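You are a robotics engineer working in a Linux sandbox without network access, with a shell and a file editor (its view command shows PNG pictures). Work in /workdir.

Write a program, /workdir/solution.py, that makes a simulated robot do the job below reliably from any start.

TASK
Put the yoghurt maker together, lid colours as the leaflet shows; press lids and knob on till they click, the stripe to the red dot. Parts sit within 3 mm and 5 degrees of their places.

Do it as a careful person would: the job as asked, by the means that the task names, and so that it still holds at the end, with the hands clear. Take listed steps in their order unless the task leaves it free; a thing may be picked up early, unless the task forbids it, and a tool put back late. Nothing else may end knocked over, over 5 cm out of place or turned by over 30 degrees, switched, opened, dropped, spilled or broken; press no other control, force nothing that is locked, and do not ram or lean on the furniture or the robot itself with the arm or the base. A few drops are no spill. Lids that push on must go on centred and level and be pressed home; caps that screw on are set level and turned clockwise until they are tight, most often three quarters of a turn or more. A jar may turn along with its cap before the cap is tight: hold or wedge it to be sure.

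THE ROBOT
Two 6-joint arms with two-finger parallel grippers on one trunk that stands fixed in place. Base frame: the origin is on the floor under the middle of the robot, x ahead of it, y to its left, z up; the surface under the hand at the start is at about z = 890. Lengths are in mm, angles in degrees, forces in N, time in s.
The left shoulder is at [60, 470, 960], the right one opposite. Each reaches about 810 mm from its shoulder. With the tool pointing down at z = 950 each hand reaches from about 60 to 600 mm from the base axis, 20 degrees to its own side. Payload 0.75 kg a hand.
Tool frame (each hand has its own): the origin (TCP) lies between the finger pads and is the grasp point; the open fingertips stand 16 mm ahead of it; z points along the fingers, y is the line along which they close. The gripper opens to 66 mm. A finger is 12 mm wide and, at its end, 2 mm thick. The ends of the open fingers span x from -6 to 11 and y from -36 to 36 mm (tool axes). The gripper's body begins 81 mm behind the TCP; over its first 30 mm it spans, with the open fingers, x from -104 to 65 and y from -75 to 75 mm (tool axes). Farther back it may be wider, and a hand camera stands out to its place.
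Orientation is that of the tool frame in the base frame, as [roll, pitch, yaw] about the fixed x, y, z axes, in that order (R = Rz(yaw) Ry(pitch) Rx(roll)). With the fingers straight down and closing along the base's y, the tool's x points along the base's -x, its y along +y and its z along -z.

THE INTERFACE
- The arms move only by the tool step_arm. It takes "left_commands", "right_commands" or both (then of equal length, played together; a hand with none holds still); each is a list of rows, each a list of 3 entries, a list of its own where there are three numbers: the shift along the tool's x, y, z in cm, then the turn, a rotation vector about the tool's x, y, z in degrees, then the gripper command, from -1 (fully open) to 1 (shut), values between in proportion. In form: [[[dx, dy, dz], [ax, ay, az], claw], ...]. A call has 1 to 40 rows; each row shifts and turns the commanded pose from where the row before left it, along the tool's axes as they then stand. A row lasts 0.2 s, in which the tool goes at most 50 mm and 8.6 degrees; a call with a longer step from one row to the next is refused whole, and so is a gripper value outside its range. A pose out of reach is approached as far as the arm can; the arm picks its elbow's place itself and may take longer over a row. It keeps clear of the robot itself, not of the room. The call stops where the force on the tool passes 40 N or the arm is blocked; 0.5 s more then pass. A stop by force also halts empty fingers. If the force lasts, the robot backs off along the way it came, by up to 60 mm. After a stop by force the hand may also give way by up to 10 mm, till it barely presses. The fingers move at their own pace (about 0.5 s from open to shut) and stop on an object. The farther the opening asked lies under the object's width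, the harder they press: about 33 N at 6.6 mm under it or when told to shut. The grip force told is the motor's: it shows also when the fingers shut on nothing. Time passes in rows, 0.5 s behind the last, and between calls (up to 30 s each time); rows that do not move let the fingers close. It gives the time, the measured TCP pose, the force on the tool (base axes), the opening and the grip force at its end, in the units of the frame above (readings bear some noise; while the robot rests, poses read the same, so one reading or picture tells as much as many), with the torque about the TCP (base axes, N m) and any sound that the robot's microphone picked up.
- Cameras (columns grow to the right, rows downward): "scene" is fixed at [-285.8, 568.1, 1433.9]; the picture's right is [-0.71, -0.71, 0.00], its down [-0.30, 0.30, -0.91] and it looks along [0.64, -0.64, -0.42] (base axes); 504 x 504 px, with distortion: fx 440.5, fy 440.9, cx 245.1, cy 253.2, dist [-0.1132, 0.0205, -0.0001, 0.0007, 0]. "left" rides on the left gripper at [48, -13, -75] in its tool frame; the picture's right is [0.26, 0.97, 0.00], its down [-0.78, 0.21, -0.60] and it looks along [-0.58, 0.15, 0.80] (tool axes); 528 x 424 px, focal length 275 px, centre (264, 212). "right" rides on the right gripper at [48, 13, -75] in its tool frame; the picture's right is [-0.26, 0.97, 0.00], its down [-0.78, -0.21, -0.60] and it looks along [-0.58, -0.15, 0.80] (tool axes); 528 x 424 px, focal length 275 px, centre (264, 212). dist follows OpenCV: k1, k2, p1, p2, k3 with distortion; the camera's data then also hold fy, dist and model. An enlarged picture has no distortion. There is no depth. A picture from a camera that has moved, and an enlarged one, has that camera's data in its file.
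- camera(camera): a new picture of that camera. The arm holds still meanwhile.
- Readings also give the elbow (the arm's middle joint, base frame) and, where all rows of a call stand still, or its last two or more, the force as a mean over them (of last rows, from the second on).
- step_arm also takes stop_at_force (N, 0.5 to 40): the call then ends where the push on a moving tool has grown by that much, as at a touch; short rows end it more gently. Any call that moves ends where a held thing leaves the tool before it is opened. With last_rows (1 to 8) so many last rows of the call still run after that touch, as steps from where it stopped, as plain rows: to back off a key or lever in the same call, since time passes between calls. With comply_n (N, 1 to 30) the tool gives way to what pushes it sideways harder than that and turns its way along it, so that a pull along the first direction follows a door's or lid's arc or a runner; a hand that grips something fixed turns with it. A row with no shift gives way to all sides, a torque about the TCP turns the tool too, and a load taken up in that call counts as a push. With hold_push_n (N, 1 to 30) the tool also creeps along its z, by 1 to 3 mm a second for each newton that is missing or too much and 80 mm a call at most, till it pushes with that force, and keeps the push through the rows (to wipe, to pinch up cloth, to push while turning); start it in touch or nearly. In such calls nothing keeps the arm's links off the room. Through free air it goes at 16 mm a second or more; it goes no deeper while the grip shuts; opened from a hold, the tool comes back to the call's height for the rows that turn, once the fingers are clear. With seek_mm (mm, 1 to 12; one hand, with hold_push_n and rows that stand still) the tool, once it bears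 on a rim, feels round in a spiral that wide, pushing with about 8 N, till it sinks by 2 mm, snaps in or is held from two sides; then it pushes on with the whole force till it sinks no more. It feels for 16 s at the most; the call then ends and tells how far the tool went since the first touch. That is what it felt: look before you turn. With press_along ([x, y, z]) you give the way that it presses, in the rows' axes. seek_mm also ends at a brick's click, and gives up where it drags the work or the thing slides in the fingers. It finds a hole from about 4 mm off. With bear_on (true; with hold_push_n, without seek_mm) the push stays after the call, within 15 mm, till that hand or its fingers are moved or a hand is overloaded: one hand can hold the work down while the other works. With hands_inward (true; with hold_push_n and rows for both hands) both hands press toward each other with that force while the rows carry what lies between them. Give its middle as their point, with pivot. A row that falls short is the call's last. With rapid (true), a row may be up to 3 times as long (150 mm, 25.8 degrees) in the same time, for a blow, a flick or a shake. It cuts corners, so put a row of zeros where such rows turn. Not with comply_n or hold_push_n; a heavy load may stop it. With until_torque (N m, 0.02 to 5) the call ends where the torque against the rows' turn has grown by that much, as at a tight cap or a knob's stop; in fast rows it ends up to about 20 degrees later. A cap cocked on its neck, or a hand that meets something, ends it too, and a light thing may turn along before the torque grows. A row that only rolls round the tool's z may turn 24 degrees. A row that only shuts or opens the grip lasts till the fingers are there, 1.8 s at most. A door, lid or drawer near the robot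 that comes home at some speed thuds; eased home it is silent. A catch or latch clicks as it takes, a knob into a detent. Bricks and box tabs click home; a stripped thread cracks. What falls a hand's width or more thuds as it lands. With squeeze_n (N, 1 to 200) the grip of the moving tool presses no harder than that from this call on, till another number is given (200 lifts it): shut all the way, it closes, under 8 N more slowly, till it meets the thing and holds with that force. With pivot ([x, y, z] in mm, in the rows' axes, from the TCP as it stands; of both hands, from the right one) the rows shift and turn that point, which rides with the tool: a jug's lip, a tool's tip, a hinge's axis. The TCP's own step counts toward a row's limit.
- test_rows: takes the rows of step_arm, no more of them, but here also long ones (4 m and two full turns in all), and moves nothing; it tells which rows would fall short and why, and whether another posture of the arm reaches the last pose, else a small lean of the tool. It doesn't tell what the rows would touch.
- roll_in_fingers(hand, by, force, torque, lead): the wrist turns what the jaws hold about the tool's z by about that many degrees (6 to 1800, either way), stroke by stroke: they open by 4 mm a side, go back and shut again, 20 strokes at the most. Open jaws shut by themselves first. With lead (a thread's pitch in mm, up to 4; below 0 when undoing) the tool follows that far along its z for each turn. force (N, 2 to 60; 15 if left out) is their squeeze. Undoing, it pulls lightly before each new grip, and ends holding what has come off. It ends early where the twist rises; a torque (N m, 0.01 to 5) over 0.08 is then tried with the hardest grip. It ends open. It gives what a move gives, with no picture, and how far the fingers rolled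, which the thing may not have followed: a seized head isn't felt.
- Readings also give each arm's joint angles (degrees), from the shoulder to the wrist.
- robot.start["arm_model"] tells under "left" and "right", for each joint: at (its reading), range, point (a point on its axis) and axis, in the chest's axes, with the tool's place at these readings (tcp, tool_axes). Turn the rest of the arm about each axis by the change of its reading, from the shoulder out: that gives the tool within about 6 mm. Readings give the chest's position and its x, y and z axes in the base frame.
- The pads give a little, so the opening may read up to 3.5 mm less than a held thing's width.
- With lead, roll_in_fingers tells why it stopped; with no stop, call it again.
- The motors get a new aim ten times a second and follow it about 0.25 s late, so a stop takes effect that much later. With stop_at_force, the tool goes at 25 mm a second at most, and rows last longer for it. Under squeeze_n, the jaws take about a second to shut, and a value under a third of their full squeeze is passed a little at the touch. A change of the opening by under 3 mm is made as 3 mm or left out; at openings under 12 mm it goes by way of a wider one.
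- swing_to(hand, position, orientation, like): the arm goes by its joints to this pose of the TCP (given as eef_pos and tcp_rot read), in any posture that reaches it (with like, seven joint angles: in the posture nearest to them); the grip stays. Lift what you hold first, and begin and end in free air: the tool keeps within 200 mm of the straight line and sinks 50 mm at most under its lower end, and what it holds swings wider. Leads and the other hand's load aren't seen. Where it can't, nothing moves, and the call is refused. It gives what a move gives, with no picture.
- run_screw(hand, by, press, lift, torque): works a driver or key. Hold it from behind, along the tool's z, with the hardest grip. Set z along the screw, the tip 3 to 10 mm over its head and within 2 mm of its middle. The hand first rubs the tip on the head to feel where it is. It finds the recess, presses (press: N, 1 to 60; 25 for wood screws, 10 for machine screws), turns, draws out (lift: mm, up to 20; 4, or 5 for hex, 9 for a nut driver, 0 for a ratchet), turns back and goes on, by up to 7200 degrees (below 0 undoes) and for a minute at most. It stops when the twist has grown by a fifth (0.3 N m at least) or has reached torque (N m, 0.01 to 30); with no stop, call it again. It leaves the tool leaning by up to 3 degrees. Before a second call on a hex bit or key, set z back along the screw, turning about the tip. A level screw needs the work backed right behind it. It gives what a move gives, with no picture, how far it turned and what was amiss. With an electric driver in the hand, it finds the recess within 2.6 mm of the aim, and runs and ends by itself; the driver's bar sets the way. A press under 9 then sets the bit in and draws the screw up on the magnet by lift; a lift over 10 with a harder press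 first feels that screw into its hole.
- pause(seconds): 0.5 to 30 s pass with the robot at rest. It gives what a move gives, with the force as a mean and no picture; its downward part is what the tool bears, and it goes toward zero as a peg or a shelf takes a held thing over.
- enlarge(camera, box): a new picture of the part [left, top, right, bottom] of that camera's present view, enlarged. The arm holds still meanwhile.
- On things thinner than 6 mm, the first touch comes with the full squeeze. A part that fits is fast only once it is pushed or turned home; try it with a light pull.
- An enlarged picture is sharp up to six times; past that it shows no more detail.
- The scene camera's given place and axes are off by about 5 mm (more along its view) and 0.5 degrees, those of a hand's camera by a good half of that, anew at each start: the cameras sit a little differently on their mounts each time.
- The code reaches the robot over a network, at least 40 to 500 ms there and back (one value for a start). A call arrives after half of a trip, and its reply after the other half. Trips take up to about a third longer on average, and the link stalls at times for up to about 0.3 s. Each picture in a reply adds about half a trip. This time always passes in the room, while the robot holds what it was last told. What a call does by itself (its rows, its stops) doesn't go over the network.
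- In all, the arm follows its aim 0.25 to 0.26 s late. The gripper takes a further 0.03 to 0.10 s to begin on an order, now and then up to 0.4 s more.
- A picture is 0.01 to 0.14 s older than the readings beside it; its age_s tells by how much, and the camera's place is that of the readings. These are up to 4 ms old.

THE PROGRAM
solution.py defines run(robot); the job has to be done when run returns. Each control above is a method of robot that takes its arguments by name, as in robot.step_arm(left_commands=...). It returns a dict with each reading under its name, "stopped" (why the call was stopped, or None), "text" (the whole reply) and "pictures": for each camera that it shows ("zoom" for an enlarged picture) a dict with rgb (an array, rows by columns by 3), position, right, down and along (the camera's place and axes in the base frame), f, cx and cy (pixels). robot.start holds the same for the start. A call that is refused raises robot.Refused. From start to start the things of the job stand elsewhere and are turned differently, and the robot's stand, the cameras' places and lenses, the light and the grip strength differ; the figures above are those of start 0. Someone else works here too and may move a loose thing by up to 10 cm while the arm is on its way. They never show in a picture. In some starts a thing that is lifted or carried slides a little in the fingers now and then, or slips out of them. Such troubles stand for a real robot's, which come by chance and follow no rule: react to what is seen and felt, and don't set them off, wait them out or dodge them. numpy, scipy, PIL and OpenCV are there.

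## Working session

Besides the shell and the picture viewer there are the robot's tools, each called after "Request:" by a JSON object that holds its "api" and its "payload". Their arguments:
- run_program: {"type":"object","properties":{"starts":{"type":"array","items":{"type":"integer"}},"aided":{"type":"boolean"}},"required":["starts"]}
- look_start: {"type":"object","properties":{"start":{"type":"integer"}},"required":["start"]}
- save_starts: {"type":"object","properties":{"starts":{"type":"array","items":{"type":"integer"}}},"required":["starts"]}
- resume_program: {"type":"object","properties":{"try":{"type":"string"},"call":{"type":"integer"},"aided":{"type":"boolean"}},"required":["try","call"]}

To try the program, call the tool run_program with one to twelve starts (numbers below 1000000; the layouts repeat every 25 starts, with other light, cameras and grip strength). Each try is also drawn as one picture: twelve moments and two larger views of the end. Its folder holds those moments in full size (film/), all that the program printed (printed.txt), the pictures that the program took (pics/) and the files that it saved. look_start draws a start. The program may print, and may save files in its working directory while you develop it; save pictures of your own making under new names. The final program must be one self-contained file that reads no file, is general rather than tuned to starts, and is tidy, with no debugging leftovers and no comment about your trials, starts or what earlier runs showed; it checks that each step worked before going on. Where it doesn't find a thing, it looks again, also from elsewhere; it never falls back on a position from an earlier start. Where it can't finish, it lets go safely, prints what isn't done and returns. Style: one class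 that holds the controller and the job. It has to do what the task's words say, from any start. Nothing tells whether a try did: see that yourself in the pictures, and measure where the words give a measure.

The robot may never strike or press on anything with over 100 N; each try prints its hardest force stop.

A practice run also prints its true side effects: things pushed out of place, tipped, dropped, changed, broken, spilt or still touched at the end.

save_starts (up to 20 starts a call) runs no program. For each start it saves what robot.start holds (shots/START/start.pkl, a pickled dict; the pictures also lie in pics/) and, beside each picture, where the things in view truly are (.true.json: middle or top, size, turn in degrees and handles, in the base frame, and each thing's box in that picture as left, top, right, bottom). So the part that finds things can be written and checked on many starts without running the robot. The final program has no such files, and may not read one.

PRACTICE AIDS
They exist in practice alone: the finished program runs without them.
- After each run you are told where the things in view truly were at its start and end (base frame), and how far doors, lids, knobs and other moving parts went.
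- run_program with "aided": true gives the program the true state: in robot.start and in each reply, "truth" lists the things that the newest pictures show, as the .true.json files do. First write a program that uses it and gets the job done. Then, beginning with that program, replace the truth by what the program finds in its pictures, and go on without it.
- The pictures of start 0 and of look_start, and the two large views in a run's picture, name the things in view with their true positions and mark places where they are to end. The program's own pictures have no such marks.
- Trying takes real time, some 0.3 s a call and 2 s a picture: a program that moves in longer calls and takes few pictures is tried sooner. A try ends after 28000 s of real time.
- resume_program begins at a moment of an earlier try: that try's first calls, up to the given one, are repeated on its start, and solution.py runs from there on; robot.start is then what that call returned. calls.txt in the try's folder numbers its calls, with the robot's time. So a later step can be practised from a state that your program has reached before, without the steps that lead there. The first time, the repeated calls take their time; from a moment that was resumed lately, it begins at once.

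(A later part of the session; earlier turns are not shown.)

```bash
cd /workdir && cat src/b_find.py; cat dev/dbg.py
```

```text
def peaks(field, least, spacing):
    """The places of a field's local maxima, highest first."""
    field = field.astype(np.float32)
    highest = cv2.dilate(field, np.ones((2 * spacing + 1,) * 2))
    return sorted(map(tuple, np.argwhere((field == highest) & (field > least))), key=lambda i: -field[i])


def top_votes(views, grid, z, kind):
    """For each place of the grid: the evidence in all views of a part whose top lies at z."""
    z -= kind.edges[0][1]
    total, weight = 0.0, 0.25
    for view in views:
        votes, seen = ring_votes(view, grid, z, kind.rim)
        if kind.rim[0][1]:
            votes = votes + 0.5 * ring_votes(view, grid, z, [(radius, 0) for radius, _ in kind.rim])[0]
        steep = np.clip(1.4 - np.linalg.norm(grid - view.place[:2], axis=2) / (view.place[2] - z), 0, 1)
        total = total + steep * cv2.GaussianBlur(cv2.dilate(votes, np.ones((3, 3))), (0, 0), 1.2)
        weight = weight + steep * seen
    return total / weight


def masked(view, hulls, margin):
    """A mask of the picture without its border and without the hulls of these sets of points."""
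    hidden = np.zeros(view.rgb.shape[:2], np.uint8)
    for points in hulls:
        cv2.fillConvexPoly(hidden, cv2.convexHull(project(view, points).astype(np.int32)), 1)
    hidden = cv2.dilate(hidden, np.ones((2 * margin + 1,) * 2))
    hidden[:2] = hidden[-2:] = hidden[:, :2] = hidden[:, -2:] = 1
    return (1 - hidden).astype(np.float32)


def finger_corners(width):
    return [FINGER * [1, side, 1] + [0, side * width / 2, 0] for side in (-1, 1)]


def finger_outline(width):
    return np.vstack([segment(*edge) for a, b, a2, b2, *_ in finger_corners(width)
                      for edge in ((a, b, 14), (a, a + 0.45 * (a2 - a), 20), (b, b + 0.6 * (b2 - b), 20))])


def rectangle(x0, x1, half_width):
    """A level rectangle that is bright inside, as an outline."""
    corners = [(x0, -half_width, 0), (x1, -half_width, 0), (x1, half_width, 0), (x0, half_width, 0)]
    return np.vstack([segment(a, b, int(apart(a, b)), -1) for a, b in zip(corners, corners[1:] + corners[:1])])


def part_outline(kind, top):
    return np.vstack([circle(top, radius, top[2] - depth, 48, bright) for radius, depth, bright in kind.edges])


def knob_outline(top, yaw, place):
    """The stripe and the disc's contour of a knob as seen from the place."""
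    upper, lower = np.split(part_outline(KNOB, top), 2)
    disc = np.vstack([upper[facing(upper, place) < 0], lower[facing(lower, place) >= 0]])
    sight = place - disc[:, :3]
    over_bar = (disc[:, :3] + sight * (top[2] - disc[:, 2:3]) / sight[:, 2:] - top) @ turn([0, 0, yaw])
    disc = disc[(np.abs(over_bar[:, :2]) > [17, 7]).any(1)]
    return np.vstack([disc, placed(rectangle(1.9, 14.45, 1.25), turn([0, 0, yaw]), top)])


def fit_part(view, kind, top, yaw, depths, reaches, mask=None):
    """Fits of a part's outline, begun at several depths along the line of sight; the clearest first."""
    fits = []
    for depth, reach in itertools.product(depths, reaches):
        start = top + depth * unit(top - view.place)
        outline = knob_outline(start, yaw, view.place) if kind is KNOB else part_outline(kind, start)
        fit = fit_outline(view, outline, start, [3, 3, 3, 0, 0, 8 * (kind is KNOB)], reach, mask)
        fit.top, fit.yaw = start + fit.shift, yaw + turn_of(fit.turn)[2]
        fits.append(fit)
    return sorted(fits, key=lambda fit: -fit.score)


def on_base(base, xy, z):
    """A place that is given in the base's own axes."""
    return at(base.centre[:2] + turn([0, 0, base.yaw])[:2, :2] @ xy, z)


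def unhidden(outline, place, tops):
    """The part of an outline that the jars with these tops leave in sight from the place."""
    points = outline[:, :3]
    for top in tops:
        reach = (place - points)[:, :2] * ((top[2] - points[:, 2:]) / (place[2] - points[:, 2:]))
        along = np.clip(((top[:2] - points[:, :2]) * reach).sum(1) / ((reach ** 2).sum(1) + 1e-9), 0, 1)
        outline = outline[np.linalg.norm(points[:, :2] + along[:, None] * reach - top[:2], axis=1) > 28]
        points = outline[:, :3]
    return outline


def base_outline(base, contents, place):
    """The edges of the base and its lids as seen from the place; contents names each well's top part."""
    wells = np.array([on_base(base, xy, WELL_TOP) for xy in WELLS])
    pieces = [circle(base.centre, 102.3, WELL_TOP - 2.2, 120, 1), circle(on_base(base, DOT, 0), 4, PANEL, 20, 1)]
    ledge = circle(base.centre, 113.7, FLOOR - 1, 120, -1)
    pieces.append(ledge[np.linalg.norm(ledge[:, :2] - on_base(base, SHAFT, 0)[:2], axis=1) > 62])
    corners = [on_base(base, xy, PANEL - 3) for xy in ((-110, 48.6), (-173.2, 48.6), (-173.2, -48.6), (-110, -48.6))]
    pieces += [segment(a, b, 14, -1) for a, b in zip(corners, corners[1:])]
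    foot = circle(base.centre, 102.3, FLOOR + 0.6, 120, -1)
    between = np.linalg.norm(foot[:, None, :2] - wells[:, :2], axis=2).min(1) > 38
    pieces.append(foot[between & (facing(foot, place) < -0.15)])
    for well in wells[[kind is WELL for kind in contents]]:
        pieces.append(part_outline(WELL, well))
        for radius, _, bright in WELL.edges:
            foot = circle(well, radius, FLOOR + 0.6, 40, -bright)
            pieces.append(foot[facing(foot, place) * bright < -0.15])
    jars = [at(well, LID_TOP) for well, kind in zip(wells, contents) if kind is not WELL]
    lids = [part_outline(LID, at(well, LID_TOP - 1)) for well, kind in zip(wells, contents) if kind is LID]
    return np.vstack([unhidden(np.vstack(pieces), place, jars)] + lids)


def top_in_base(kind):
    return WELL_TOP if kind is WELL else JAR_TOP if kind is JAR else LID_TOP


def search_base(view, contents, yaw):
    """The likeliest place of the base in a picture, turned by up to 30 degrees from the yaw."""
    half, border = 190, 80
    middle = on_level(view, view.centre, WELL_TOP)
    grid = level_grid(middle[:2] - half - border, (2 * (half + border),) * 2)
    votes = {}
    for kind in contents:
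        if id(kind) not in votes:
            field, _ = ring_votes(view, grid, top_in_base(kind), [(radius, 0) for radius, _ in kind.rim])
            votes[id(kind)] = cv2.GaussianBlur(cv2.dilate(field, np.ones((3, 3))), (0, 0), 1.0)
    best, found = -np.inf, None
    for angle, scale in itertools.product(yaw + np.arange(-30, 30, 2), (0.95, 1.0, 1.05)):
        corners = border + np.round(scale * WELLS @ turn([0, 0, angle])[:2, :2].T).astype(int)
        total = sum(votes[id(kind)][x:x + 2 * half, y:y + 2 * half] for kind, (x, y) in zip(contents, corners))
        x, y = np.unravel_index(total.argmax(), total.shape)
        if total[x, y] > best:
            best, found = total[x, y], Record(centre=at(grid[border + x, border + y], WELL_TOP), yaw=float(angle))
    return found


def redness_of_dot(view, base):
    """How much redder than its surroundings the place of the base's dot is."""
    def redness(radius):
        pixels = project(view, circle(on_base(base, DOT, 0), radius, PANEL, 12)[:, :3])
        rgb = sample(view.rgb, pixels).astype(float)
        return np.log((rgb[:, 0] + 12) / (rgb[:, 1] + 12)) * sample(view.clear, pixels)
    return np.median(redness(1.5)) - np.percentile(redness(8), 80)


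def drift_of_print(before, after, shaft, yaw):
    """How far the lettering round the shaft seems to have moved from one view to another."""
    step, most, inks = 0.25, 4, []
    for view, margin in ((before, 0), (after, most)):
        grid = level_grid((-30 - margin, -44 - margin), (44 + 2 * margin, 88 + 2 * margin), step)
        pixels = project(view, shaft + grid @ turn([0, 0, yaw])[:, :2].T)
        light = np.log(sample(view.rgb, pixels).mean(-1) + 12).astype(np.float32)
        ink = np.maximum(cv2.morphologyEx(light, cv2.MORPH_BLACKHAT, np.ones((13, 13))) - 0.1, 0)
        inks.append(ink * cv2.erode(sample(view.clear, pixels), np.ones((9, 9))))
    match = cv2.matchTemplate(inks[1], inks[0], cv2.TM_CCORR_NORMED)
    drift = np.array(np.unravel_index(match.argmax(), match.shape)) * step - most
    return turn([0, 0, yaw])[:, :2] @ drift * (match.max() > 0.4)


def stripe_bearing(view, top):
    """Which way the white stripe points on a knob with this top."""
    grid = level_grid((-20, -20), (40, 40), 0.5)
    light = sample(view.rgb, project(view, top + np.dstack([grid, np.zeros(grid.shape[:2])]))).mean(-1)
    ridge = cv2.GaussianBlur(cv2.morphologyEx(light, cv2.MORPH_TOPHAT, np.ones((9, 9))), (0, 0), 1.6)
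    ridge[np.linalg.norm(grid, axis=2) > 12] = 0
    return bearing((np.maximum(ridge - 0.6 * ridge.max(), 0)[..., None] * grid).sum((0, 1)))


def finger_room(top, azimuth, neighbour):
    """The gap between a neighbouring jar and the fingers that stand open round the jar with this top."""
    fingers = [top + side * (JAR.opening / 2 + outward) * heading(azimuth + 90) - back * heading(azimuth)
               for side in (-1, 1) for outward, back in ((2, -6), (5, 10), (10, 25))]
    return min(apart(finger, neighbour) for finger in fingers) - JAR.radius


def hue_and_saturation(rgb):
    hsv = cv2.cvtColor(rgb.astype(np.float32).reshape(-1, 1, 3), cv2.COLOR_RGB2HSV)
    return hsv[..., 0].reshape(rgb.shape[:-1]), hsv[..., 1].reshape(rgb.shape[:-1])


def nearest_colour(hue):
    """The index in COLOURS of the colour that each hue is nearest to."""
    return np.abs(wrap(hue[..., None] - np.array([h for h, _ in COLOURS.values()]))).argmin(-1)


def lid_colour(views, top):
    points = np.vstack([circle(top, radius, top[2], 12)[:, :3] for radius in (6, 12, 18)])
    samples = []
    for view in views:
        pixels = project(view, points)
        if apart(view.place, top) < 1.2 * (view.place[2] - top[2]):
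            samples.extend(sample(view.rgb, pixels)[sample(view.clear, pixels) > 0.9] + 1.0)
    if not samples:
        return None
    hue, saturation = hue_and_saturation(np.median(samples / np.sum(samples, 1, keepdims=True), 0)[None])
    name = list(COLOURS)[nearest_colour(hue)[0]]
    return name if saturation[0] > COLOURS[name][1] else 'black'


def read_plan(rgb):
    """The lids' colours in the order of WELLS, from the leaflet's drawing from above, or None."""
    smooth = cv2.GaussianBlur(rgb.astype(np.float32), (0, 0), 1.2)
    ink = smooth / (cv2.blur(cv2.dilate(smooth, np.ones((81, 81))), (25, 25)) + 1)
    hue, saturation = hue_and_saturation(ink)
    vivid = ((saturation > 0.3) & (np.ptp(ink, axis=-1) > 0.17)).astype(np.uint8)
    nearest, spots = nearest_colour(hue), []
    for colour in range(len(COLOURS)):
        _, _, stats, centres = cv2.connectedComponentsWithStats(vivid * (nearest == colour), connectivity=4)
        area, box = stats[:, 4], stats[:, 2] * stats[:, 3]
        spots.append(centres[(area >= 25) & (area < 2000) & (area > 0.55 * box)])
    if not all(len(s) for s in spots):
        return None
    corners = np.c_[WELLS[1:], np.ones(6)]
    largest, plan = 0, None
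    for first in spots[0]:
        ring = np.array([s[np.linalg.norm(s - first, axis=1).argmin()] for s in spots])
        anticlockwise = np.argsort(np.arctan2(*(ring - ring.mean(0)).T))
        readings = []
        for colours in (np.roll(anticlockwise, step) for step in range(6)):
            mapping = np.linalg.lstsq(corners, ring[colours], rcond=None)[0]
            size = np.sqrt(abs(np.linalg.det(mapping[:2])))
            centre, knob = sample(ink.max(-1), np.array([[0, 0, 1], [*SHAFT, 1]]) @ mapping)
            if np.abs(corners @ mapping - ring[colours]).max() < 8 * size and centre < 0.6:
                readings.append((knob, size, colours))
        # Of the six ways to turn the drawing, one has the dark knob where the others have paper.
        readings.sort(key=lambda reading: reading[0])
        if len(readings) == 6 and readings[0][0] < 0.6 < 0.85 * readings[1][0] and readings[0][1] > largest:
            _, largest, colours = readings[0]
            plan = ('black',) + tuple(list(COLOURS)[c] for c in colours)
    return plan


def kinematics(model, joints):
    """The tool's place and axes at these joint angles, and its Jacobian (per radian)."""
    rotation, shift, axes, points = np.eye(3), np.zeros(3), [], []
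    for axis, point, change in zip(model.axes, model.points, joints - model.joints):
        axes.append(rotation @ axis)
        points.append(rotation @ point + shift)
        step = turn(axis * change)
        shift = shift + rotation @ (point - step @ point)
        rotation = rotation @ step
    place, axes = rotation @ model.place + shift, np.array(axes)
    return place, rotation @ model.tool, np.vstack([np.cross(axes, place - np.array(points)).T, axes.T])


def joints_for(model, place, axes, joints):
    """The joint angles, near these, that come nearest to a pose, and by how far they miss it."""
    joints, weights = np.array(joints, float), np.array([1, 1, 1, 200, 200, 200.0])
    for _ in range(60):
        reached, turned, jacobian = kinematics(model, joints)
        miss = np.r_[place - reached, np.radians(turn_of(axes @ turned.T))] * weights
        jacobian = jacobian * weights[:, None]
        step = np.degrees(np.linalg.solve(jacobian.T @ jacobian + 4 * np.eye(6), jacobian.T @ miss))
        joints += step * min(1, 15 / (np.abs(step).max() + 1e-9))
        if np.abs(step).max() < 1e-4:
            break
    return joints, np.linalg.norm(miss)


def tilted(degrees):
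    """The upward direction in the frame of a tool that leans outward with its camera on top."""
    return np.array([np.sin(np.radians(degrees)), 0, -np.cos(np.radians(degrees))])


def attitude(azimuth, up):
    """Tool axes in which up points upward and x, seen from above, points to the azimuth."""
    ahead = unit(np.array([1.0, 0, 0]) - up[0] * up)
    return turn([0, 0, azimuth]) @ np.array([ahead, np.cross(up, ahead), up])


import pickle, time, traceback
np.set_printoptions(linewidth=250, suppress=True, precision=2)
LOG=open('log.txt','w'); VIEWS=[]; MOVES=[]; TRUTH=[None]; CALLS=[0]; CLOCK=[0]; KNOWN={}
def say(*a): print('[%d %.0f]'%(CALLS[0],CLOCK[0]),*a,file=LOG,flush=True)
class Spy:
    def __init__(s,r): s._r=r; s.start=r.start; s.Refused=r.Refused; s.last=None; t=r.start.get('truth') or []; [KNOWN.setdefault(x['name'],[]).append(np.array(x['centre'])) for x in (t['things'] if isinstance(t,dict) else t)]
    def __getattr__(s,n):
        def f(**k):
            r=getattr(s._r,n)(**k); CALLS[0]+=1; CLOCK[0]=r.get('clock',CLOCK[0])
            if 'right_eef_pos' in r: s.last=r
            if r.get('truth') is not None: TRUTH[0]=r['truth']['things'] if isinstance(r['truth'],dict) else r['truth']
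            if r.get('truth') is not None:
                for t in TRUTH[0]:
                    o=KNOWN.setdefault(t['name'],[])
                    if not any(np.linalg.norm(np.array(t['centre'])-c)<8 for c in o):
                        if CALLS[0]>1 and t['foot_top_z'][0]<900 and (len(o)>=(7 if t['name']=='yoghurt jar' else 1)): say('  #NEWPLACE',t['name'],t['centre'],t['yaw'],t['tilt'])
                        o.append(np.array(t['centre']))
            ex=[l for l in r['text'].split('\n') if l and not l.startswith(('left_','right_','chest','clock')) and 'joints allow' not in l] if n not in('camera','enlarge') else []
            if ex: say('  TEXT',n,ex)
            return r
        return f
def tnear(name,p):
    T=[t for t in TRUTH[0] or [] if name in t['name']]
    if not T: return ''
    t=min(T,key=lambda t:apart(t['centre'],p)); return 'TRUE %s %s yaw %s tilt %s z %s'%(t['name'][-9:],t['centre'][:2],t['yaw'],t['tilt'],t['foot_top_z'])
KN={id(JAR):'yoghurt jar',id(LID):'lid',id(KNOB):'knob',id(COVER):'cover',id(WELL):'base'}
FITS=[]
_fo=fit_outline
def fit_outline(view,outline,*a,**k):
    f=_fo(view,outline,*a,**k); FITS.append(f)
    if hasattr(view,'fits'): view.fits.append((carried(f,outline[:,:3]).astype(np.float32),f.score,view.place.copy(),view.axes.copy()))
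    return f
def fits():
    s=' '.join('%.2f'%f.score for f in FITS); FITS.clear(); return s
_dp=drift_of_print
def drift_of_print(*a):
    r=_dp(*a); say(' drift',r); return r
class Debug(YoghurtMaker):
    def look(s,arm):
        v=super().look(arm); v.fits=[]; v.call=CALLS[0]; v.side=arm.name; v.truth=TRUTH[0]; v.width=arm.width; VIEWS.append(v)
        if len(VIEWS)>8:
            o=VIEWS[-9]
            for k in('gradients','clear','beside_fingers','rgb'): vars(o).pop(k,None)
        if FITS: say('   fits',fits())
        return v
    def glide(s,arm,goal,speed=40,free=True,force=np.zeros(3)):
        q0=arm.joints.copy(); ex=arm.extra_lag.copy(); super().glide(arm,goal,speed,free,force)
        MOVES.append(dict(call=CALLS[0],side=arm.name,q0=q0,goal=goal,q=arm.joints.copy(),aim=arm.aim+arm.offsets,free=free,ex=ex,held=bool(arm.held),p=s.where(arm),pg=s.where(arm,PAD,goal),sh=arm.shoulder,F=s.robot.last[arm.name+'_ft_force']))
    def hover(s,arm,place,up,height,point=PAD,azimuth=None,tolerance=0.6):
        c=CALLS[0]; super().hover(arm,place,up,height,point,azimuth,tolerance)
        say(' hover',place,'calls',CALLS[0]-c,'miss',(s.where(arm,point,s.swung(arm,arm.joints,place[2],point))-place)[:2],'h %.1f'%(s.where(arm,point)[2]-place[2]),'tilt %.0f'%np.degrees(np.arccos(-up[2])),fits())
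        s.place=place
    def lower(s,arm,z,point=PAD,tries=2):
        c=CALLS[0]; r=super().lower(arm,z,point,tries); say(' lower',arm.name,KN[id(arm.held.kind)].split()[-1] if arm.held else 'none','calls',CALLS[0]-c,'above %.1f'%r,'miss',(s.where(arm,point)-s.place)[:2],'F',s.robot.last[arm.name+'_ft_force']); return r
    def press(s,arm,forces):
        p=s.where(arm,TIP); pl=s.play
        def play(a,aims,**k): pl(a,aims,**k); say('  press moved',s.where(arm,TIP)-p,'F',s.robot.last[arm.name+'_ft_force'],s.clicked)
        s.play=play
        try: super().press(arm,forces)
        finally: del s.play
    def grip(s,arm,opening):
        p=s.where(arm); super().grip(arm,opening)
        if opening==0: say(' grip',arm.width,'moved',s.where(arm)-p)
    def measure(s,view,part,within):
        t=part.top.copy(); r=super().measure(view,part,within); say(' measure',KN[id(part.kind)],r,part.top,'d',part.top-t,fits(),tnear(KN[id(part.kind)],part.top)); return r
    def measure_load(s,arm,view):
        t=arm.held.top.copy()
        try: return super().measure_load(arm,view)
        finally: p=s.where(arm,arm.held.top); say(' load',arm.held.top,'d',arm.held.top-t,'at',p,fits(),tnear(KN[id(arm.held.kind)],p))
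    def land(s,arm,place,depth,tolerance,azimuth=None):
        c=CALLS[0]; r=super().land(arm,place,depth,tolerance,azimuth); say(' land',KN[id(arm.held.kind)],r,'calls',CALLS[0]-c); return r
    def fit_base(s,view,base,*a):
        r=s.seen=super().fit_base(view,base,*a); tb=[t for t in TRUTH[0] or [] if 'base' in t['name']]
        say(' base',r and (r.centre,round(r.yaw,1),turn_of(r.axes)[:2]),fits(),*[('TRUE',t['centre'][:2]+30*heading(t['yaw']+90)[:2],t['yaw']+90) for t in tb]); return r
    def release(s,arm):
        say(' release foot',s.where(arm,s.foot(arm))); return super().release(arm)
    def inspect(s,arm,part,within):
        r=super().inspect(arm,part,within); say(' spot',r,getattr(part,'yaw',0)-arm.base.yaw); return r
    def calibrate(s,arm):
        super().calibrate(arm); say(' calib',arm.offsets,arm.base.centre,'lens',arm.lens[0]-arm.mount[0])
    def survey(s,arm):
        super().survey(arm); say('survey',arm.name,{k:[(*p.top[:2].astype(int).tolist(),round(float(p.vote),2)) for p in v] for k,v in arm.parts.items()})
    def attempt(s,what,step,*a):
        say('==',what); return super().attempt(what,step,*a)
    def recover(s):
        say('!! SETBACK',traceback.format_exc().strip().split('\n')[-1]); super().recover()
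def run(robot):
    job=Debug(Spy(robot)); t=time.process_time()
    try: job.work()
    finally:
        for v in VIEWS:
            for k in('gradients','clear','beside_fingers','rgb'): vars(v).pop(k,None)
        pickle.dump(dict(views=VIEWS,moves=MOVES,arms=[job.right,job.left]),open('dump.pkl','wb')); say('end cpu',time.process_time()-t,job.plan)
```

Request:
{"api": "run_program", "payload": {"starts": [0,7,8,12], "aided": true}}

```text
start 0: the program ran to its end; ended at 208 s after 117 calls; force stops 0; side effects: none; picture: runs/028_start0/film.png
truly, at the start (base frame, mm): yoghurt maker base middle [533.0, -65.0, 913.0], turned -89.0 degrees; yoghurt jar middle [625.0, -265.0, 928.0], turned -90.0 degrees; yoghurt jar middle [625.0, -350.0, 928.0], turned -90.0 degrees; yoghurt jar middle [637.0, -437.0, 928.0], turned -36.0 degrees; yoghurt jar middle [545.0, -265.0, 928.0], turned -90.0 degrees; yoghurt jar middle [545.0, -350.0, 928.0], turned -90.0 degrees; yoghurt jar middle [544.0, -460.0, 928.0], turned -179.0 degrees; yoghurt jar middle [465.0, -265.0, 928.0], turned -90.0 degrees; yoghurt maker cover middle [552.0, 242.0, 948.0], turned -85.0 degrees; red jar lid middle [374.0, 316.0, 900.0], turned -85.0 degrees; orange jar lid middle [385.0, -265.0, 900.0], turned -90.0 degrees; yellow jar lid middle [391.0, 136.0, 900.0], turned -85.0 degrees; green jar lid middle [366.0, -426.0, 900.0], turned 35.0 degrees; blue jar lid middle [468.0, -461.0, 900.0], turned 67.0 degrees; purple jar lid middle [392.0, 218.0, 900.0], turned -113.0 degrees; black jar lid middle [385.0, -350.0, 900.0], turned -90.0 degrees
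truly, at the end (base frame, mm): yoghurt maker base middle [431.0, -51.0, 913.0], turned -89.0 degrees; yoghurt jar middle [625.0, -265.0, 928.0], turned -90.0 degrees; yoghurt jar middle [625.0, -350.0, 928.0], turned -90.0 degrees; yoghurt jar middle [637.0, -437.0, 928.0], turned -36.0 degrees; yoghurt jar middle [545.0, -265.0, 928.0], turned -90.0 degrees; yoghurt jar middle [545.0, -350.0, 928.0], turned -90.0 degrees; yoghurt jar middle [544.0, -460.0, 928.0], turned -179.0 degrees; yoghurt jar middle [465.0, -265.0, 928.0], turned -90.0 degrees; yoghurt maker cover middle [552.0, 242.0, 948.0], turned -85.0 degrees; red jar lid middle [374.0, 316.0, 900.0], turned -85.0 degrees; orange jar lid middle [385.0, -265.0, 900.0], turned -90.0 degrees; yellow jar lid middle [391.0, 136.0, 900.0], turned -85.0 degrees; green jar lid middle [366.0, -426.0, 900.0], turned 35.0 degrees; blue jar lid middle [468.0, -461.0, 900.0], turned 67.0 degrees; black jar lid middle [385.0, -350.0, 900.0], turned -90.0 degrees; timer knob middle [460.0, -361.0, 906.0], turned -57.0 degrees
drawing the base near: the part is not where it was seen
drawing the base near: the fingers shut to 61.0 mm
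drawing the base near: the fingers shut to 60.8 mm
drawing the base near: the fingers shut to 60.6 mm
drawing the base near: the fingers shut to 60.6 mm
drawing the base near: the fingers shut to 60.6 mm
drawing the base near: the fingers shut to 60.6 mm
drawing the base near: the fingers shut to 60.6 mm
gave up on drawing the base near
Not fitted: 7 of the jars, 7 of the lids, the knob, the cover

start 7: the program ran to its end; ended at 974 s after 578 calls; force stops 0; side effects: none; picture: runs/028_start7/film.png
truly, at the start (base frame, mm): yoghurt maker base middle [464.0, -16.0, 913.0], turned -88.0 degrees; yoghurt jar middle [625.0, -215.0, 928.0], turned -90.0 degrees; yoghurt jar middle [625.0, -300.0, 928.0], turned -90.0 degrees; yoghurt jar middle [784.0, -423.0, 924.0], turned 87.0 degrees; yoghurt jar middle [545.0, -215.0, 928.0], turned -90.0 degrees; yoghurt jar middle [548.0, -318.0, 928.0], turned 96.0 degrees; yoghurt jar middle [545.0, -385.0, 928.0], turned -90.0 degrees; yoghurt jar middle [465.0, -215.0, 928.0], turned -90.0 degrees; yoghurt maker cover middle [546.0, 271.0, 948.0], turned -87.0 degrees; red jar lid middle [362.0, 353.0, 900.0], turned 120.0 degrees; orange jar lid middle [385.0, -215.0, 900.0], turned -90.0 degrees; green jar lid middle [385.0, -385.0, 900.0], turned -90.0 degrees; blue jar lid middle [465.0, -385.0, 900.0], turned -90.0 degrees; purple jar lid middle [377.0, 261.0, 900.0], turned -87.0 degrees; black jar lid middle [385.0, -300.0, 900.0], turned -90.0 degrees; timer knob middle [447.0, -303.0, 906.0], turned 169.0 degrees
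truly, at the end (base frame, mm): yoghurt maker base middle [429.0, -36.0, 913.0], turned -86.0 degrees; yoghurt jar middle [463.0, -106.0, 960.0], turned -71.0 degrees; yoghurt jar middle [394.0, -1.0, 960.0], turned -52.0 degrees; yoghurt jar middle [399.0, -73.0, 960.0], turned 132.0 degrees; yoghurt jar middle [523.0, -66.0, 960.0], turned -76.0 degrees; yoghurt jar middle [454.0, 38.0, 960.0], turned 131.0 degrees; yoghurt jar middle [519.0, 7.0, 960.0], turned -54.0 degrees; yoghurt jar middle [460.0, -34.0, 960.0], turned -79.0 degrees; yoghurt maker cover middle [459.0, -36.0, 981.0], turned -115.0 degrees; red jar lid middle [399.0, -73.0, 991.0], turned 97.0 degrees; orange jar lid middle [463.0, -106.0, 991.0], turned -81.0 degrees; yellow jar lid middle [523.0, -66.0, 991.0], turned -122.0 degrees; green jar lid middle [519.0, 7.0, 991.0], turned -77.0 degrees; blue jar lid middle [454.0, 38.0, 991.0], turned -71.0 degrees; purple jar lid middle [394.0, -1.0, 991.0], turned -109.0 degrees; black jar lid middle [460.0, -34.0, 991.0], turned -76.0 degrees
The yoghurt maker is put together.

start 8: the program ran to its end; ended at 619 s after 357 calls; force stops 0; side effects: none; picture: runs/028_start8/film.png
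truly, at the start (base frame, mm): yoghurt maker base middle [491.0, -56.0, 913.0], turned -96.0 degrees; yoghurt jar middle [625.0, -265.0, 928.0], turned -90.0 degrees; yoghurt jar middle [625.0, -350.0, 928.0], turned -90.0 degrees; yoghurt jar middle [761.0, -458.0, 924.0], turned -74.0 degrees; yoghurt jar middle [545.0, -265.0, 928.0], turned -90.0 degrees; yoghurt jar middle [545.0, -350.0, 928.0], turned -90.0 degrees; yoghurt jar middle [545.0, -435.0, 928.0], turned -90.0 degrees; yoghurt jar middle [465.0, -265.0, 928.0], turned -90.0 degrees; yoghurt maker cover middle [555.0, 230.0, 948.0], turned -90.0 degrees; red jar lid middle [385.0, 320.0, 900.0], turned -90.0 degrees; orange jar lid middle [385.0, -265.0, 900.0], turned -90.0 degrees; yellow jar lid middle [385.0, 140.0, 900.0], turned -90.0 degrees; green jar lid middle [385.0, -435.0, 900.0], turned -90.0 degrees; blue jar lid middle [465.0, -435.0, 900.0], turned -90.0 degrees; purple jar lid middle [395.0, 215.0, 900.0], turned -103.0 degrees; black jar lid middle [385.0, -350.0, 900.0], turned -90.0 degrees
truly, at the end (base frame, mm): yoghurt maker base middle [454.0, -59.0, 913.0], turned -96.0 degrees; yoghurt jar middle [476.0, -133.0, 960.0], turned -71.0 degrees; yoghurt jar middle [425.0, -20.0, 960.0], turned -51.0 degrees; yoghurt jar middle [419.0, -91.0, 960.0], turned -28.0 degrees; yoghurt jar middle [542.0, -104.0, 960.0], turned -74.0 degrees; yoghurt jar middle [490.0, 10.0, 960.0], turned -56.0 degrees; yoghurt jar middle [549.0, -31.0, 960.0], turned -52.0 degrees; yoghurt jar middle [483.0, -61.0, 960.0], turned -70.0 degrees; yoghurt maker cover middle [608.0, 260.0, 948.0], turned -88.0 degrees; red jar lid middle [428.0, 326.0, 900.0], turned -88.0 degrees; orange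 jar lid middle [385.0, -265.0, 900.0], turned -90.0 degrees; yellow jar lid middle [499.0, 135.0, 900.0], turned -90.0 degrees; green jar lid middle [385.0, -435.0, 900.0], turned -90.0 degrees; blue jar lid middle [465.0, -435.0, 900.0], turned -90.0 degrees; purple jar lid middle [441.0, 221.0, 900.0], turned -101.0 degrees; black jar lid middle [483.0, -61.0, 991.0], turned -78.0 degrees
the yellow lid: the part is not where it was seen
the yellow lid: the fingers met something on their way down
the yellow lid: the fingers met something on their way down
the yellow lid: the fingers met something on their way down
the yellow lid: the fingers met something on their way down
the yellow lid: the fingers met something on their way down
the yellow lid: the fingers met something on their way down
the yellow lid: the fingers met something on their way down
gave up on the yellow lid
Not fitted: 6 of the lids, the knob, the cover

start 12: the program ran to its end; ended at 1091 s after 528 calls; force stops 0; side effects: none; picture: runs/028_start12/film.png
truly, at the start (base frame, mm): yoghurt maker base middle [469.0, -14.0, 913.0], turned -96.0 degrees; yoghurt jar middle [625.0, -215.0, 928.0], turned -90.0 degrees; yoghurt jar middle [642.0, -291.0, 928.0], turned 98.0 degrees; yoghurt jar middle [775.0, -388.0, 924.0], turned -16.0 degrees; yoghurt jar middle [545.0, -215.0, 928.0], turned -90.0 degrees; yoghurt jar middle [545.0, -300.0, 928.0], turned -90.0 degrees; yoghurt jar middle [545.0, -385.0, 928.0], turned -90.0 degrees; yoghurt jar middle [463.0, -203.0, 928.0], turned 126.0 degrees; yoghurt maker cover middle [537.0, 289.0, 948.0], turned -88.0 degrees; red jar lid middle [363.0, 372.0, 900.0], turned -88.0 degrees; orange jar lid middle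 [385.0, -215.0, 900.0], turned -90.0 degrees; yellow jar lid middle [370.0, 192.0, 900.0], turned -88.0 degrees; green jar lid middle [376.0, -410.0, 900.0], turned 90.0 degrees; blue jar lid middle [465.0, -385.0, 900.0], turned -90.0 degrees; purple jar lid middle [370.0, 292.0, 900.0], turned 98.0 degrees; black jar lid middle [385.0, -300.0, 900.0], turned -90.0 degrees
truly, at the end (base frame, mm): yoghurt maker base middle [425.0, -35.0, 913.0], turned -94.0 degrees; yoghurt jar middle [450.0, -108.0, 960.0], turned -70.0 degrees; yoghurt jar middle [395.0, 4.0, 960.0], turned 135.0 degrees; yoghurt jar middle [390.0, -68.0, 960.0], turned 30.0 degrees; yoghurt jar middle [515.0, -77.0, 960.0], turned -77.0 degrees; yoghurt jar middle [460.0, 35.0, 960.0], turned -58.0 degrees; yoghurt jar middle [519.0, -6.0, 960.0], turned -55.0 degrees; yoghurt jar middle [455.0, -37.0, 960.0], turned 140.0 degrees; yoghurt maker cover middle [455.0, -38.0, 981.0], turned -120.0 degrees; red jar lid middle [390.0, -68.0, 991.0], turned -113.0 degrees; orange jar lid middle [450.0, -108.0, 991.0], turned -81.0 degrees; yellow jar lid middle [515.0, -77.0, 991.0], turned -120.0 degrees; green jar lid middle [519.0, -6.0, 991.0], turned 102.0 degrees; blue jar lid middle [460.0, 35.0, 991.0], turned -72.0 degrees; purple jar lid middle [395.0, 4.0, 991.0], turned 76.0 degrees; black jar lid middle [455.0, -37.0, 991.0], turned -77.0 degrees
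The yoghurt maker is put together.
```

```bash
cd /workdir && cat tools/lg.sh; ls runs/028_start0; cut -c1-230 runs/028_start0/log.txt | head -70
```

```text
#!/bin/sh
# lg.sh RUN from to
awk -v a=$2 -v b=$3 '{split(substr($1,2),x," "); c=x[1]+0; if(c>=a&&c<=b) print}' /workdir/runs/$1/log.txt | sed -E 's/\(([0-9.]+)\/[0-9.]+ \[[^]]*\]\)/\1/g; s/array//g; s/yoghurt |ghurt //g; s/; the commanded.*//; s/ +/ /g' | cut -c1-${4:-170}
calls.txt
dump.pkl
film
film.png
log.txt
pics
printed.txt
solution.py
[0 0] == finding the base
[4 14]  base (array([557.65, -67.1 , 933.11]), -0.4, array([0.62, 1.45])) 0.91 0.66 ('TRUE', array([563.  , -64.48]), 1.0)
[4 14]  calib [ 0.23 -0.1   0.08 -0.83 -0.6  -0.78] [562.29 -67.57 936.  ] lens [ 0.37 -0.9  -3.43]
[6 16]  base (array([562.86, -66.92, 936.51]), -0.0, array([-0.01, -0.1 ])) 0.90 0.66 ('TRUE', array([563.  , -64.48]), 1.0)
[6 16]  calib [ 0.1   0.2  -0.35 -0.31 -0.3  -1.57] [562.92 -66.06 936.  ] lens [ 0.35 -0.89 -3.39]
[8 19]  base (array([563.37, -65.97, 936.01]), 0.5, array([ 0.12, -0.15])) 0.92 0.69 ('TRUE', array([563.  , -64.48]), 1.0)
[8 19]  calib [ 0.06  0.26 -0.48 -0.2  -0.14 -1.74] [562.87 -65.97 936.  ] lens [ 0.37 -0.9  -3.38]
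[10 22]  base (array([562.4 , -66.26, 935.69]), 0.7, array([ 0.04, -0.05])) 0.90 0.64 ('TRUE', array([563.  , -64.48]), 1.0)
[10 22]  calib [ 0.07  0.23 -0.44 -0.21 -0.14 -1.67] [562.6  -66.12 936.  ] lens [ 0.38 -0.89 -3.36]
[10 22] == drawing the base near
[12 26]   #NEWPLACE yoghurt maker base [485.0, -59.0, 913.0] -89.0 0
[13 26]   #NEWPLACE yoghurt maker base [473.0, -57.0, 913.0] -89.0 0
[13 26]  measure base True [570.79 -92.52 936.35] d [  8.19 -26.39   0.35] 0.68 0.68 0.68 0.68 TRUE aker base [473.0, -57.0] yaw -89.0 tilt 0 z [890.0, 936.0]
[14 28]   #NEWPLACE yoghurt maker base [436.0, -52.0, 913.0] -89.0 0
[17 32]  measure base False [570.79 -92.52 936.35] d [0. 0. 0.]  TRUE aker base [436.0, -52.0] yaw -89.0 tilt 0 z [890.0, 936.0]
[17 32] !! SETBACK RuntimeError: the part is not where it was seen
[22 40]  measure base True [528.89 -87.89 935.33] d [-33.71 -21.76  -0.67] 0.69 0.69 0.69 0.69 TRUE aker base [436.0, -52.0] yaw -89.0 tilt 0 z [890.0, 936.0]
[26 46]  measure base True [529.44 -87.1  936.45] d [0.55 0.79 1.11] 0.62 0.62 0.62 0.62 TRUE aker base [436.0, -52.0] yaw -89.0 tilt 0 z [890.0, 936.0]
[27 48]  hover [529.44 -87.1  931.95] calls 1 miss [-0.32 -0.07] h 17.1 tilt 34 
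[29 52]  lower right none calls 2 above -0.2 miss [ 0.26 -0.18] F [-10.5, -7.9, 1.6]
[30 54]  grip 61.0 moved [ 1.43 -1.13  0.3 ]
[30 54] !! SETBACK RuntimeError: the fingers shut to 61.0 mm
[36 63]  measure base True [528.42 -87.71 936.71] d [-34.18 -21.58   0.71] 0.68 0.68 0.68 0.67 TRUE aker base [435.0, -52.0] yaw -89.0 tilt 0 z [890.0, 936.0]
[40 70]  measure base True [528.69 -86.72 935.84] d [ 0.27  0.98 -0.87] 0.67 0.68 0.68 0.68 TRUE aker base [435.0, -52.0] yaw -89.0 tilt 0 z [890.0, 936.0]
[40 70]  hover [528.69 -86.72 931.34] calls 0 miss [ 0.11 -0.95] h 21.1 tilt 34 
[41 72]  lower right none calls 1 above 0.5 miss [ 0.36 -0.91] F [-9.0, -6.5, 2.5]
[42 74]  grip 60.8 moved [ 1.04 -1.01  0.22]
[42 74] !! SETBACK RuntimeError: the fingers shut to 60.8 mm
[48 83]  measure base True [527.52 -87.41 935.88] d [-35.08 -21.28  -0.12] 0.66 0.67 0.67 0.67 TRUE aker base [434.0, -51.0] yaw -89.0 tilt 0 z [890.0, 936.0]
[52 90]  measure base True [528.23 -86.42 935.9 ] d [0.71 0.99 0.02] 0.60 0.61 0.61 0.61 TRUE aker base [434.0, -51.0] yaw -89.0 tilt 0 z [890.0, 936.0]
[55 95]  hover [528.23 -86.42 931.4 ] calls 3 miss [-0.02 -0.12] h 16.0 tilt 34 
[57 99]  lower right none calls 2 above 1.0 miss [ 0.16 -0.32] F [-6.6, -4.1, 2.4]
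[58 100]  grip 60.6 moved [ 1.14 -1.24 -0.31]
[58 100] !! SETBACK RuntimeError: the fingers shut to 60.6 mm
[64 109]  measure base True [526.68 -87.44 935.83] d [-35.92 -21.32  -0.17] 0.67 0.67 0.67 0.66 TRUE aker base [434.0, -51.0] yaw -89.0 tilt 0 z [890.0, 936.0]
[68 116]  measure base True [527.54 -86.39 936.08] d [0.86 1.05 0.25] 0.61 0.61 0.61 0.61 TRUE aker base [434.0, -51.0] yaw -89.0 tilt 0 z [890.0, 936.0]
[70 119]  hover [527.54 -86.39 931.58] calls 2 miss [0.3  0.16] h 21.1 tilt 34 
[71 122]  lower right none calls 1 above 0.5 miss [0.17 0.15] F [-13.0, -9.5, -0.3]
[72 123]  grip 60.6 moved [ 1.64 -1.71 -0.08]
[72 123] !! SETBACK RuntimeError: the fingers shut to 60.6 mm
[78 132]  measure base True [526.19 -87.5  936.4 ] d [-36.41 -21.38   0.4 ] 0.68 0.68 0.68 0.67 TRUE aker base [433.0, -51.0] yaw -89.0 tilt 0 z [890.0, 936.0]
[82 138]  measure base True [526.8  -86.68 936.15] d [ 0.61  0.82 -0.25] 0.62 0.62 0.62 0.62 TRUE aker base [433.0, -51.0] yaw -89.0 tilt 0 z [890.0, 936.0]
[83 140]  hover [526.8  -86.68 931.65] calls 1 miss [0.48 0.8 ] h 22.5 tilt 34 
[85 144]  lower right none calls 2 above 0.5 miss [1.31 0.38] F [-4.3, -1.8, 3.2]
[86 146]  grip 60.6 moved [ 0.83 -1.02 -0.2 ]
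[86 146] !! SETBACK RuntimeError: the fingers shut to 60.6 mm
[92 155]  measure base True [525.81 -87.52 937.09] d [-36.79 -21.4    1.09] 0.70 0.69 0.69 0.68 TRUE aker base [433.0, -51.0] yaw -89.0 tilt 0 z [890.0, 936.0]
[96 162]  measure base True [526.12 -86.72 936.16] d [ 0.31  0.8  -0.93] 0.62 0.63 0.63 0.63 TRUE aker base [433.0, -51.0] yaw -89.0 tilt 0 z [890.0, 936.0]
[97 163]  hover [526.12 -86.72 931.66] calls 1 miss [0.42 0.3 ] h 22.2 tilt 34 
[99 168]  lower right none calls 2 above 1.1 miss [0.83 0.22] F [-2.6, -1.8, 4.0]
[100 169]  grip 60.6 moved [ 1.03 -0.94 -0.31]
[100 169] !! SETBACK RuntimeError: the fingers shut to 60.6 mm
[106 178]  measure base True [524.88 -87.41 936.46] d [-37.72 -21.29   0.46] 0.68 0.69 0.68 0.68 TRUE aker base [432.0, -51.0] yaw -89.0 tilt 0 z [890.0, 936.0]
[110 185]  measure base True [525.2  -86.95 936.41] d [ 0.33  0.46 -0.04] 0.64 0.64 0.64 0.64 TRUE aker base [432.0, -51.0] yaw -89.0 tilt 0 z [890.0, 936.0]
[110 185]  hover [525.2  -86.95 931.91] calls 0 miss [ 0.83 -0.5 ] h 19.3 tilt 34 
[111 188]  lower right none calls 1 above 0.7 miss [ 1.01 -0.79] F [-12.0, -7.9, -0.4]
[112 189]  grip 60.6 moved [ 0.92 -0.31 -0.3 ]
[112 189] !! SETBACK RuntimeError: the fingers shut to 60.6 mm
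[117 208] end cpu 2.129918356 None
```

```bash
cd /workdir && grep -n "yellow lid" runs/028_start8/log.txt; grep -n "survey left" runs/028_start8/log.txt | cut -c1-250; awk '/== the yellow lid/{f=1} f' runs/028_start8/log.txt | cut -c1-230 | head -50
```

```text
169:[257 430] == the yellow lid
31:[47 81] survey left {'red': [(386, 322, 0.86)], 'purple': [(396, 218, 0.82)], 'yellow': [(386, 143, 0.82)], 'cover': [(555, 232, 0.89), (557, 396, 0.54)]}
174:[276 486] survey left {'red': [(387, 323, 0.86)], 'purple': [(396, 218, 0.78)], 'yellow': [(450, 132, 0.67)], 'cover': [(555, 233, 0.84), (420, 187, 0.75)]}
[257 430] == the yellow lid
[263 455]  measure lid True [384.45 144.36 906.03] d [-1.55  1.36 -0.97] 0.82 0.82 0.81 0.80 TRUE w jar lid [385.0, 140.0] yaw -90.0 tilt 0 z [894.0, 907.0]
[264 457]   #NEWPLACE yellow jar lid [449.0, 129.0, 900.0] -92.0 0
[265 457]  measure lid False [384.45 144.36 906.03] d [0. 0. 0.] 0.19 0.19 0.19 0.18 TRUE w jar lid [449.0, 129.0] yaw -92.0 tilt 0 z [894.0, 907.0]
[265 457] !! SETBACK RuntimeError: the part is not where it was seen
[276 486] survey left {'red': [(387, 323, 0.86)], 'purple': [(396, 218, 0.78)], 'yellow': [(450, 132, 0.67)], 'cover': [(555, 233, 0.84), (420, 187, 0.75)]}
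[279 492]  measure lid True [449.68 133.37 906.35] d [-0.32  1.37 -0.65] 0.83 0.83 0.83 0.81 TRUE w jar lid [449.0, 129.0] yaw -92.0 tilt 0 z [894.0, 907.0]
[281 494]  measure lid True [450.08 133.09 906.05] d [ 0.39 -0.28 -0.3 ] 0.83 0.83 0.82 0.81 TRUE w jar lid [449.0, 129.0] yaw -92.0 tilt 0 z [894.0, 907.0]
[282 498]   #NEWPLACE yoghurt maker cover [566.0, 237.0, 948.0] -90.0 0
[287 505]  hover [450.08 133.09 900.55] calls 6 miss [-0.88 -1.6 ] h 21.2 tilt 34 
[288 507]   #NEWPLACE yellow jar lid [457.0, 131.0, 900.0] -92.0 0
[289 509]   #NEWPLACE purple jar lid [403.0, 216.0, 900.0] -103.0 0
[289 509]  lower left none calls 2 above 10.5 miss [ 2.42 -4.77] F [-14.9, 11.1, 11.4]
[289 509] !! SETBACK RuntimeError: the fingers met something on their way down
[293 516]  measure lid True [458.82 133.64 907.23] d [8.74 0.55 1.18] 0.83 0.83 0.83 0.81 TRUE w jar lid [459.0, 129.0] yaw -92.0 tilt 0 z [894.0, 907.0]
[294 517]   #NEWPLACE red jar lid [395.0, 321.0, 900.0] -89.0 0
[295 517]  measure lid True [462.39 134.45 906.91] d [ 3.57  0.81 -0.33] 0.84 0.84 0.82 0.82 TRUE w jar lid [462.0, 130.0] yaw -91.0 tilt 0 z [894.0, 907.0]
[296 519]   #NEWPLACE yoghurt maker cover [578.0, 243.0, 949.0] -89.0 0
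[296 519]   #NEWPLACE yellow jar lid [467.0, 131.0, 900.0] -91.0 0
[297 520]   #NEWPLACE purple jar lid [411.0, 217.0, 900.0] -102.0 0
[297 520]  hover [462.39 134.45 901.41] calls 2 miss [-0.32 -0.68] h 21.6 tilt 34 
[299 524]  lower left none calls 2 above 9.7 miss [ 1.67 -2.95] F [-8.8, 6.5, 12.4]
[299 524] !! SETBACK RuntimeError: the fingers met something on their way down
[303 531]  measure lid True [470.13 134.58 906.52] d [ 7.74  0.13 -0.39] 0.84 0.84 0.84 0.83 TRUE w jar lid [470.0, 130.0] yaw -91.0 tilt 0 z [894.0, 907.0]
[304 533]   #NEWPLACE red jar lid [404.0, 322.0, 900.0] -88.0 0
[304 533]   #NEWPLACE yellow jar lid [475.0, 132.0, 900.0] -91.0 0
[305 533]  measure lid True [474.8  135.6  906.31] d [ 4.66  1.02 -0.21] 0.84 0.83 0.82 0.82 TRUE w jar lid [475.0, 132.0] yaw -91.0 tilt 0 z [894.0, 907.0]
[306 534]   #NEWPLACE yoghurt maker cover [587.0, 248.0, 948.0] -88.0 0
[306 534]   #NEWPLACE purple jar lid [419.0, 218.0, 900.0] -102.0 0
[308 537]  hover [474.8  135.6  900.81] calls 3 miss [-0.76 -0.58] h 19.4 tilt 34 
[310 541]  lower left none calls 2 above 10.4 miss [ 1.23 -1.43] F [-14.2, 6.4, 10.8]
[310 541] !! SETBACK RuntimeError: the fingers met something on their way down
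[314 548]  measure lid True [481.32 136.72 906.43] d [6.52 1.12 0.13] 0.84 0.84 0.83 0.82 TRUE w jar lid [481.0, 133.0] yaw -90.0 tilt 0 z [894.0, 907.0]
[315 550]   #NEWPLACE red jar lid [412.0, 324.0, 900.0] -88.0 0
[315 550]   #NEWPLACE yellow jar lid [484.0, 134.0, 900.0] -90.0 0
[316 550]  measure lid True [484.67 138.63 906.94] d [3.36 1.91 0.51] 0.85 0.84 0.84 0.83 TRUE w jar lid [484.0, 134.0] yaw -90.0 tilt 0 z [894.0, 907.0]
[317 551]   #NEWPLACE yoghurt maker cover [595.0, 253.0, 948.0] -88.0 0
[317 551]   #NEWPLACE purple jar lid [428.0, 221.0, 900.0] -101.0 0
[322 558]  hover [484.67 138.63 901.44] calls 6 miss [-0.26 -0.43] h 20.8 tilt 34 
[324 562]  lower left none calls 2 above 10.8 miss [ 1.91 -2.21] F [-13.0, 7.7, 11.8]
[324 562] !! SETBACK RuntimeError: the fingers met something on their way down
[328 570]  measure lid True [489.59 139.05 906.47] d [ 4.92  0.42 -0.47] 0.84 0.84 0.84 0.82 TRUE w jar lid [489.0, 135.0] yaw -90.0 tilt 0 z [894.0, 907.0]
[330 572]  measure lid True [491.2  139.97 907.02] d [1.62 0.92 0.54] 0.84 0.84 0.83 0.82 TRUE w jar lid [491.0, 136.0] yaw -90.0 tilt 0 z [894.0, 907.0]
[334 577]  hover [491.2  139.97 901.52] calls 4 miss [-0.29 -0.5 ] h 20.0 tilt 34 
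[335 580]   #NEWPLACE yoghurt maker cover [601.0, 259.0, 948.0] -88.0 0
[335 580]   #NEWPLACE red jar lid [421.0, 327.0, 900.0] -88.0 0
[335 580]   #NEWPLACE yellow jar lid [492.0, 136.0, 900.0] -90.0 0
[336 582]  lower left none calls 2 above 11.4 miss [ 2.14 -1.62] F [-17.3, 9.2, 11.2]
[336 582] !! SETBACK RuntimeError: the fingers met something on their way down
[340 588]  measure lid True [494.24 140.12 906.82] d [ 3.03  0.14 -0.19] 0.84 0.84 0.84 0.82 TRUE w jar lid [494.0, 136.0] yaw -90.0 tilt 0 z [894.0, 907.0]
```

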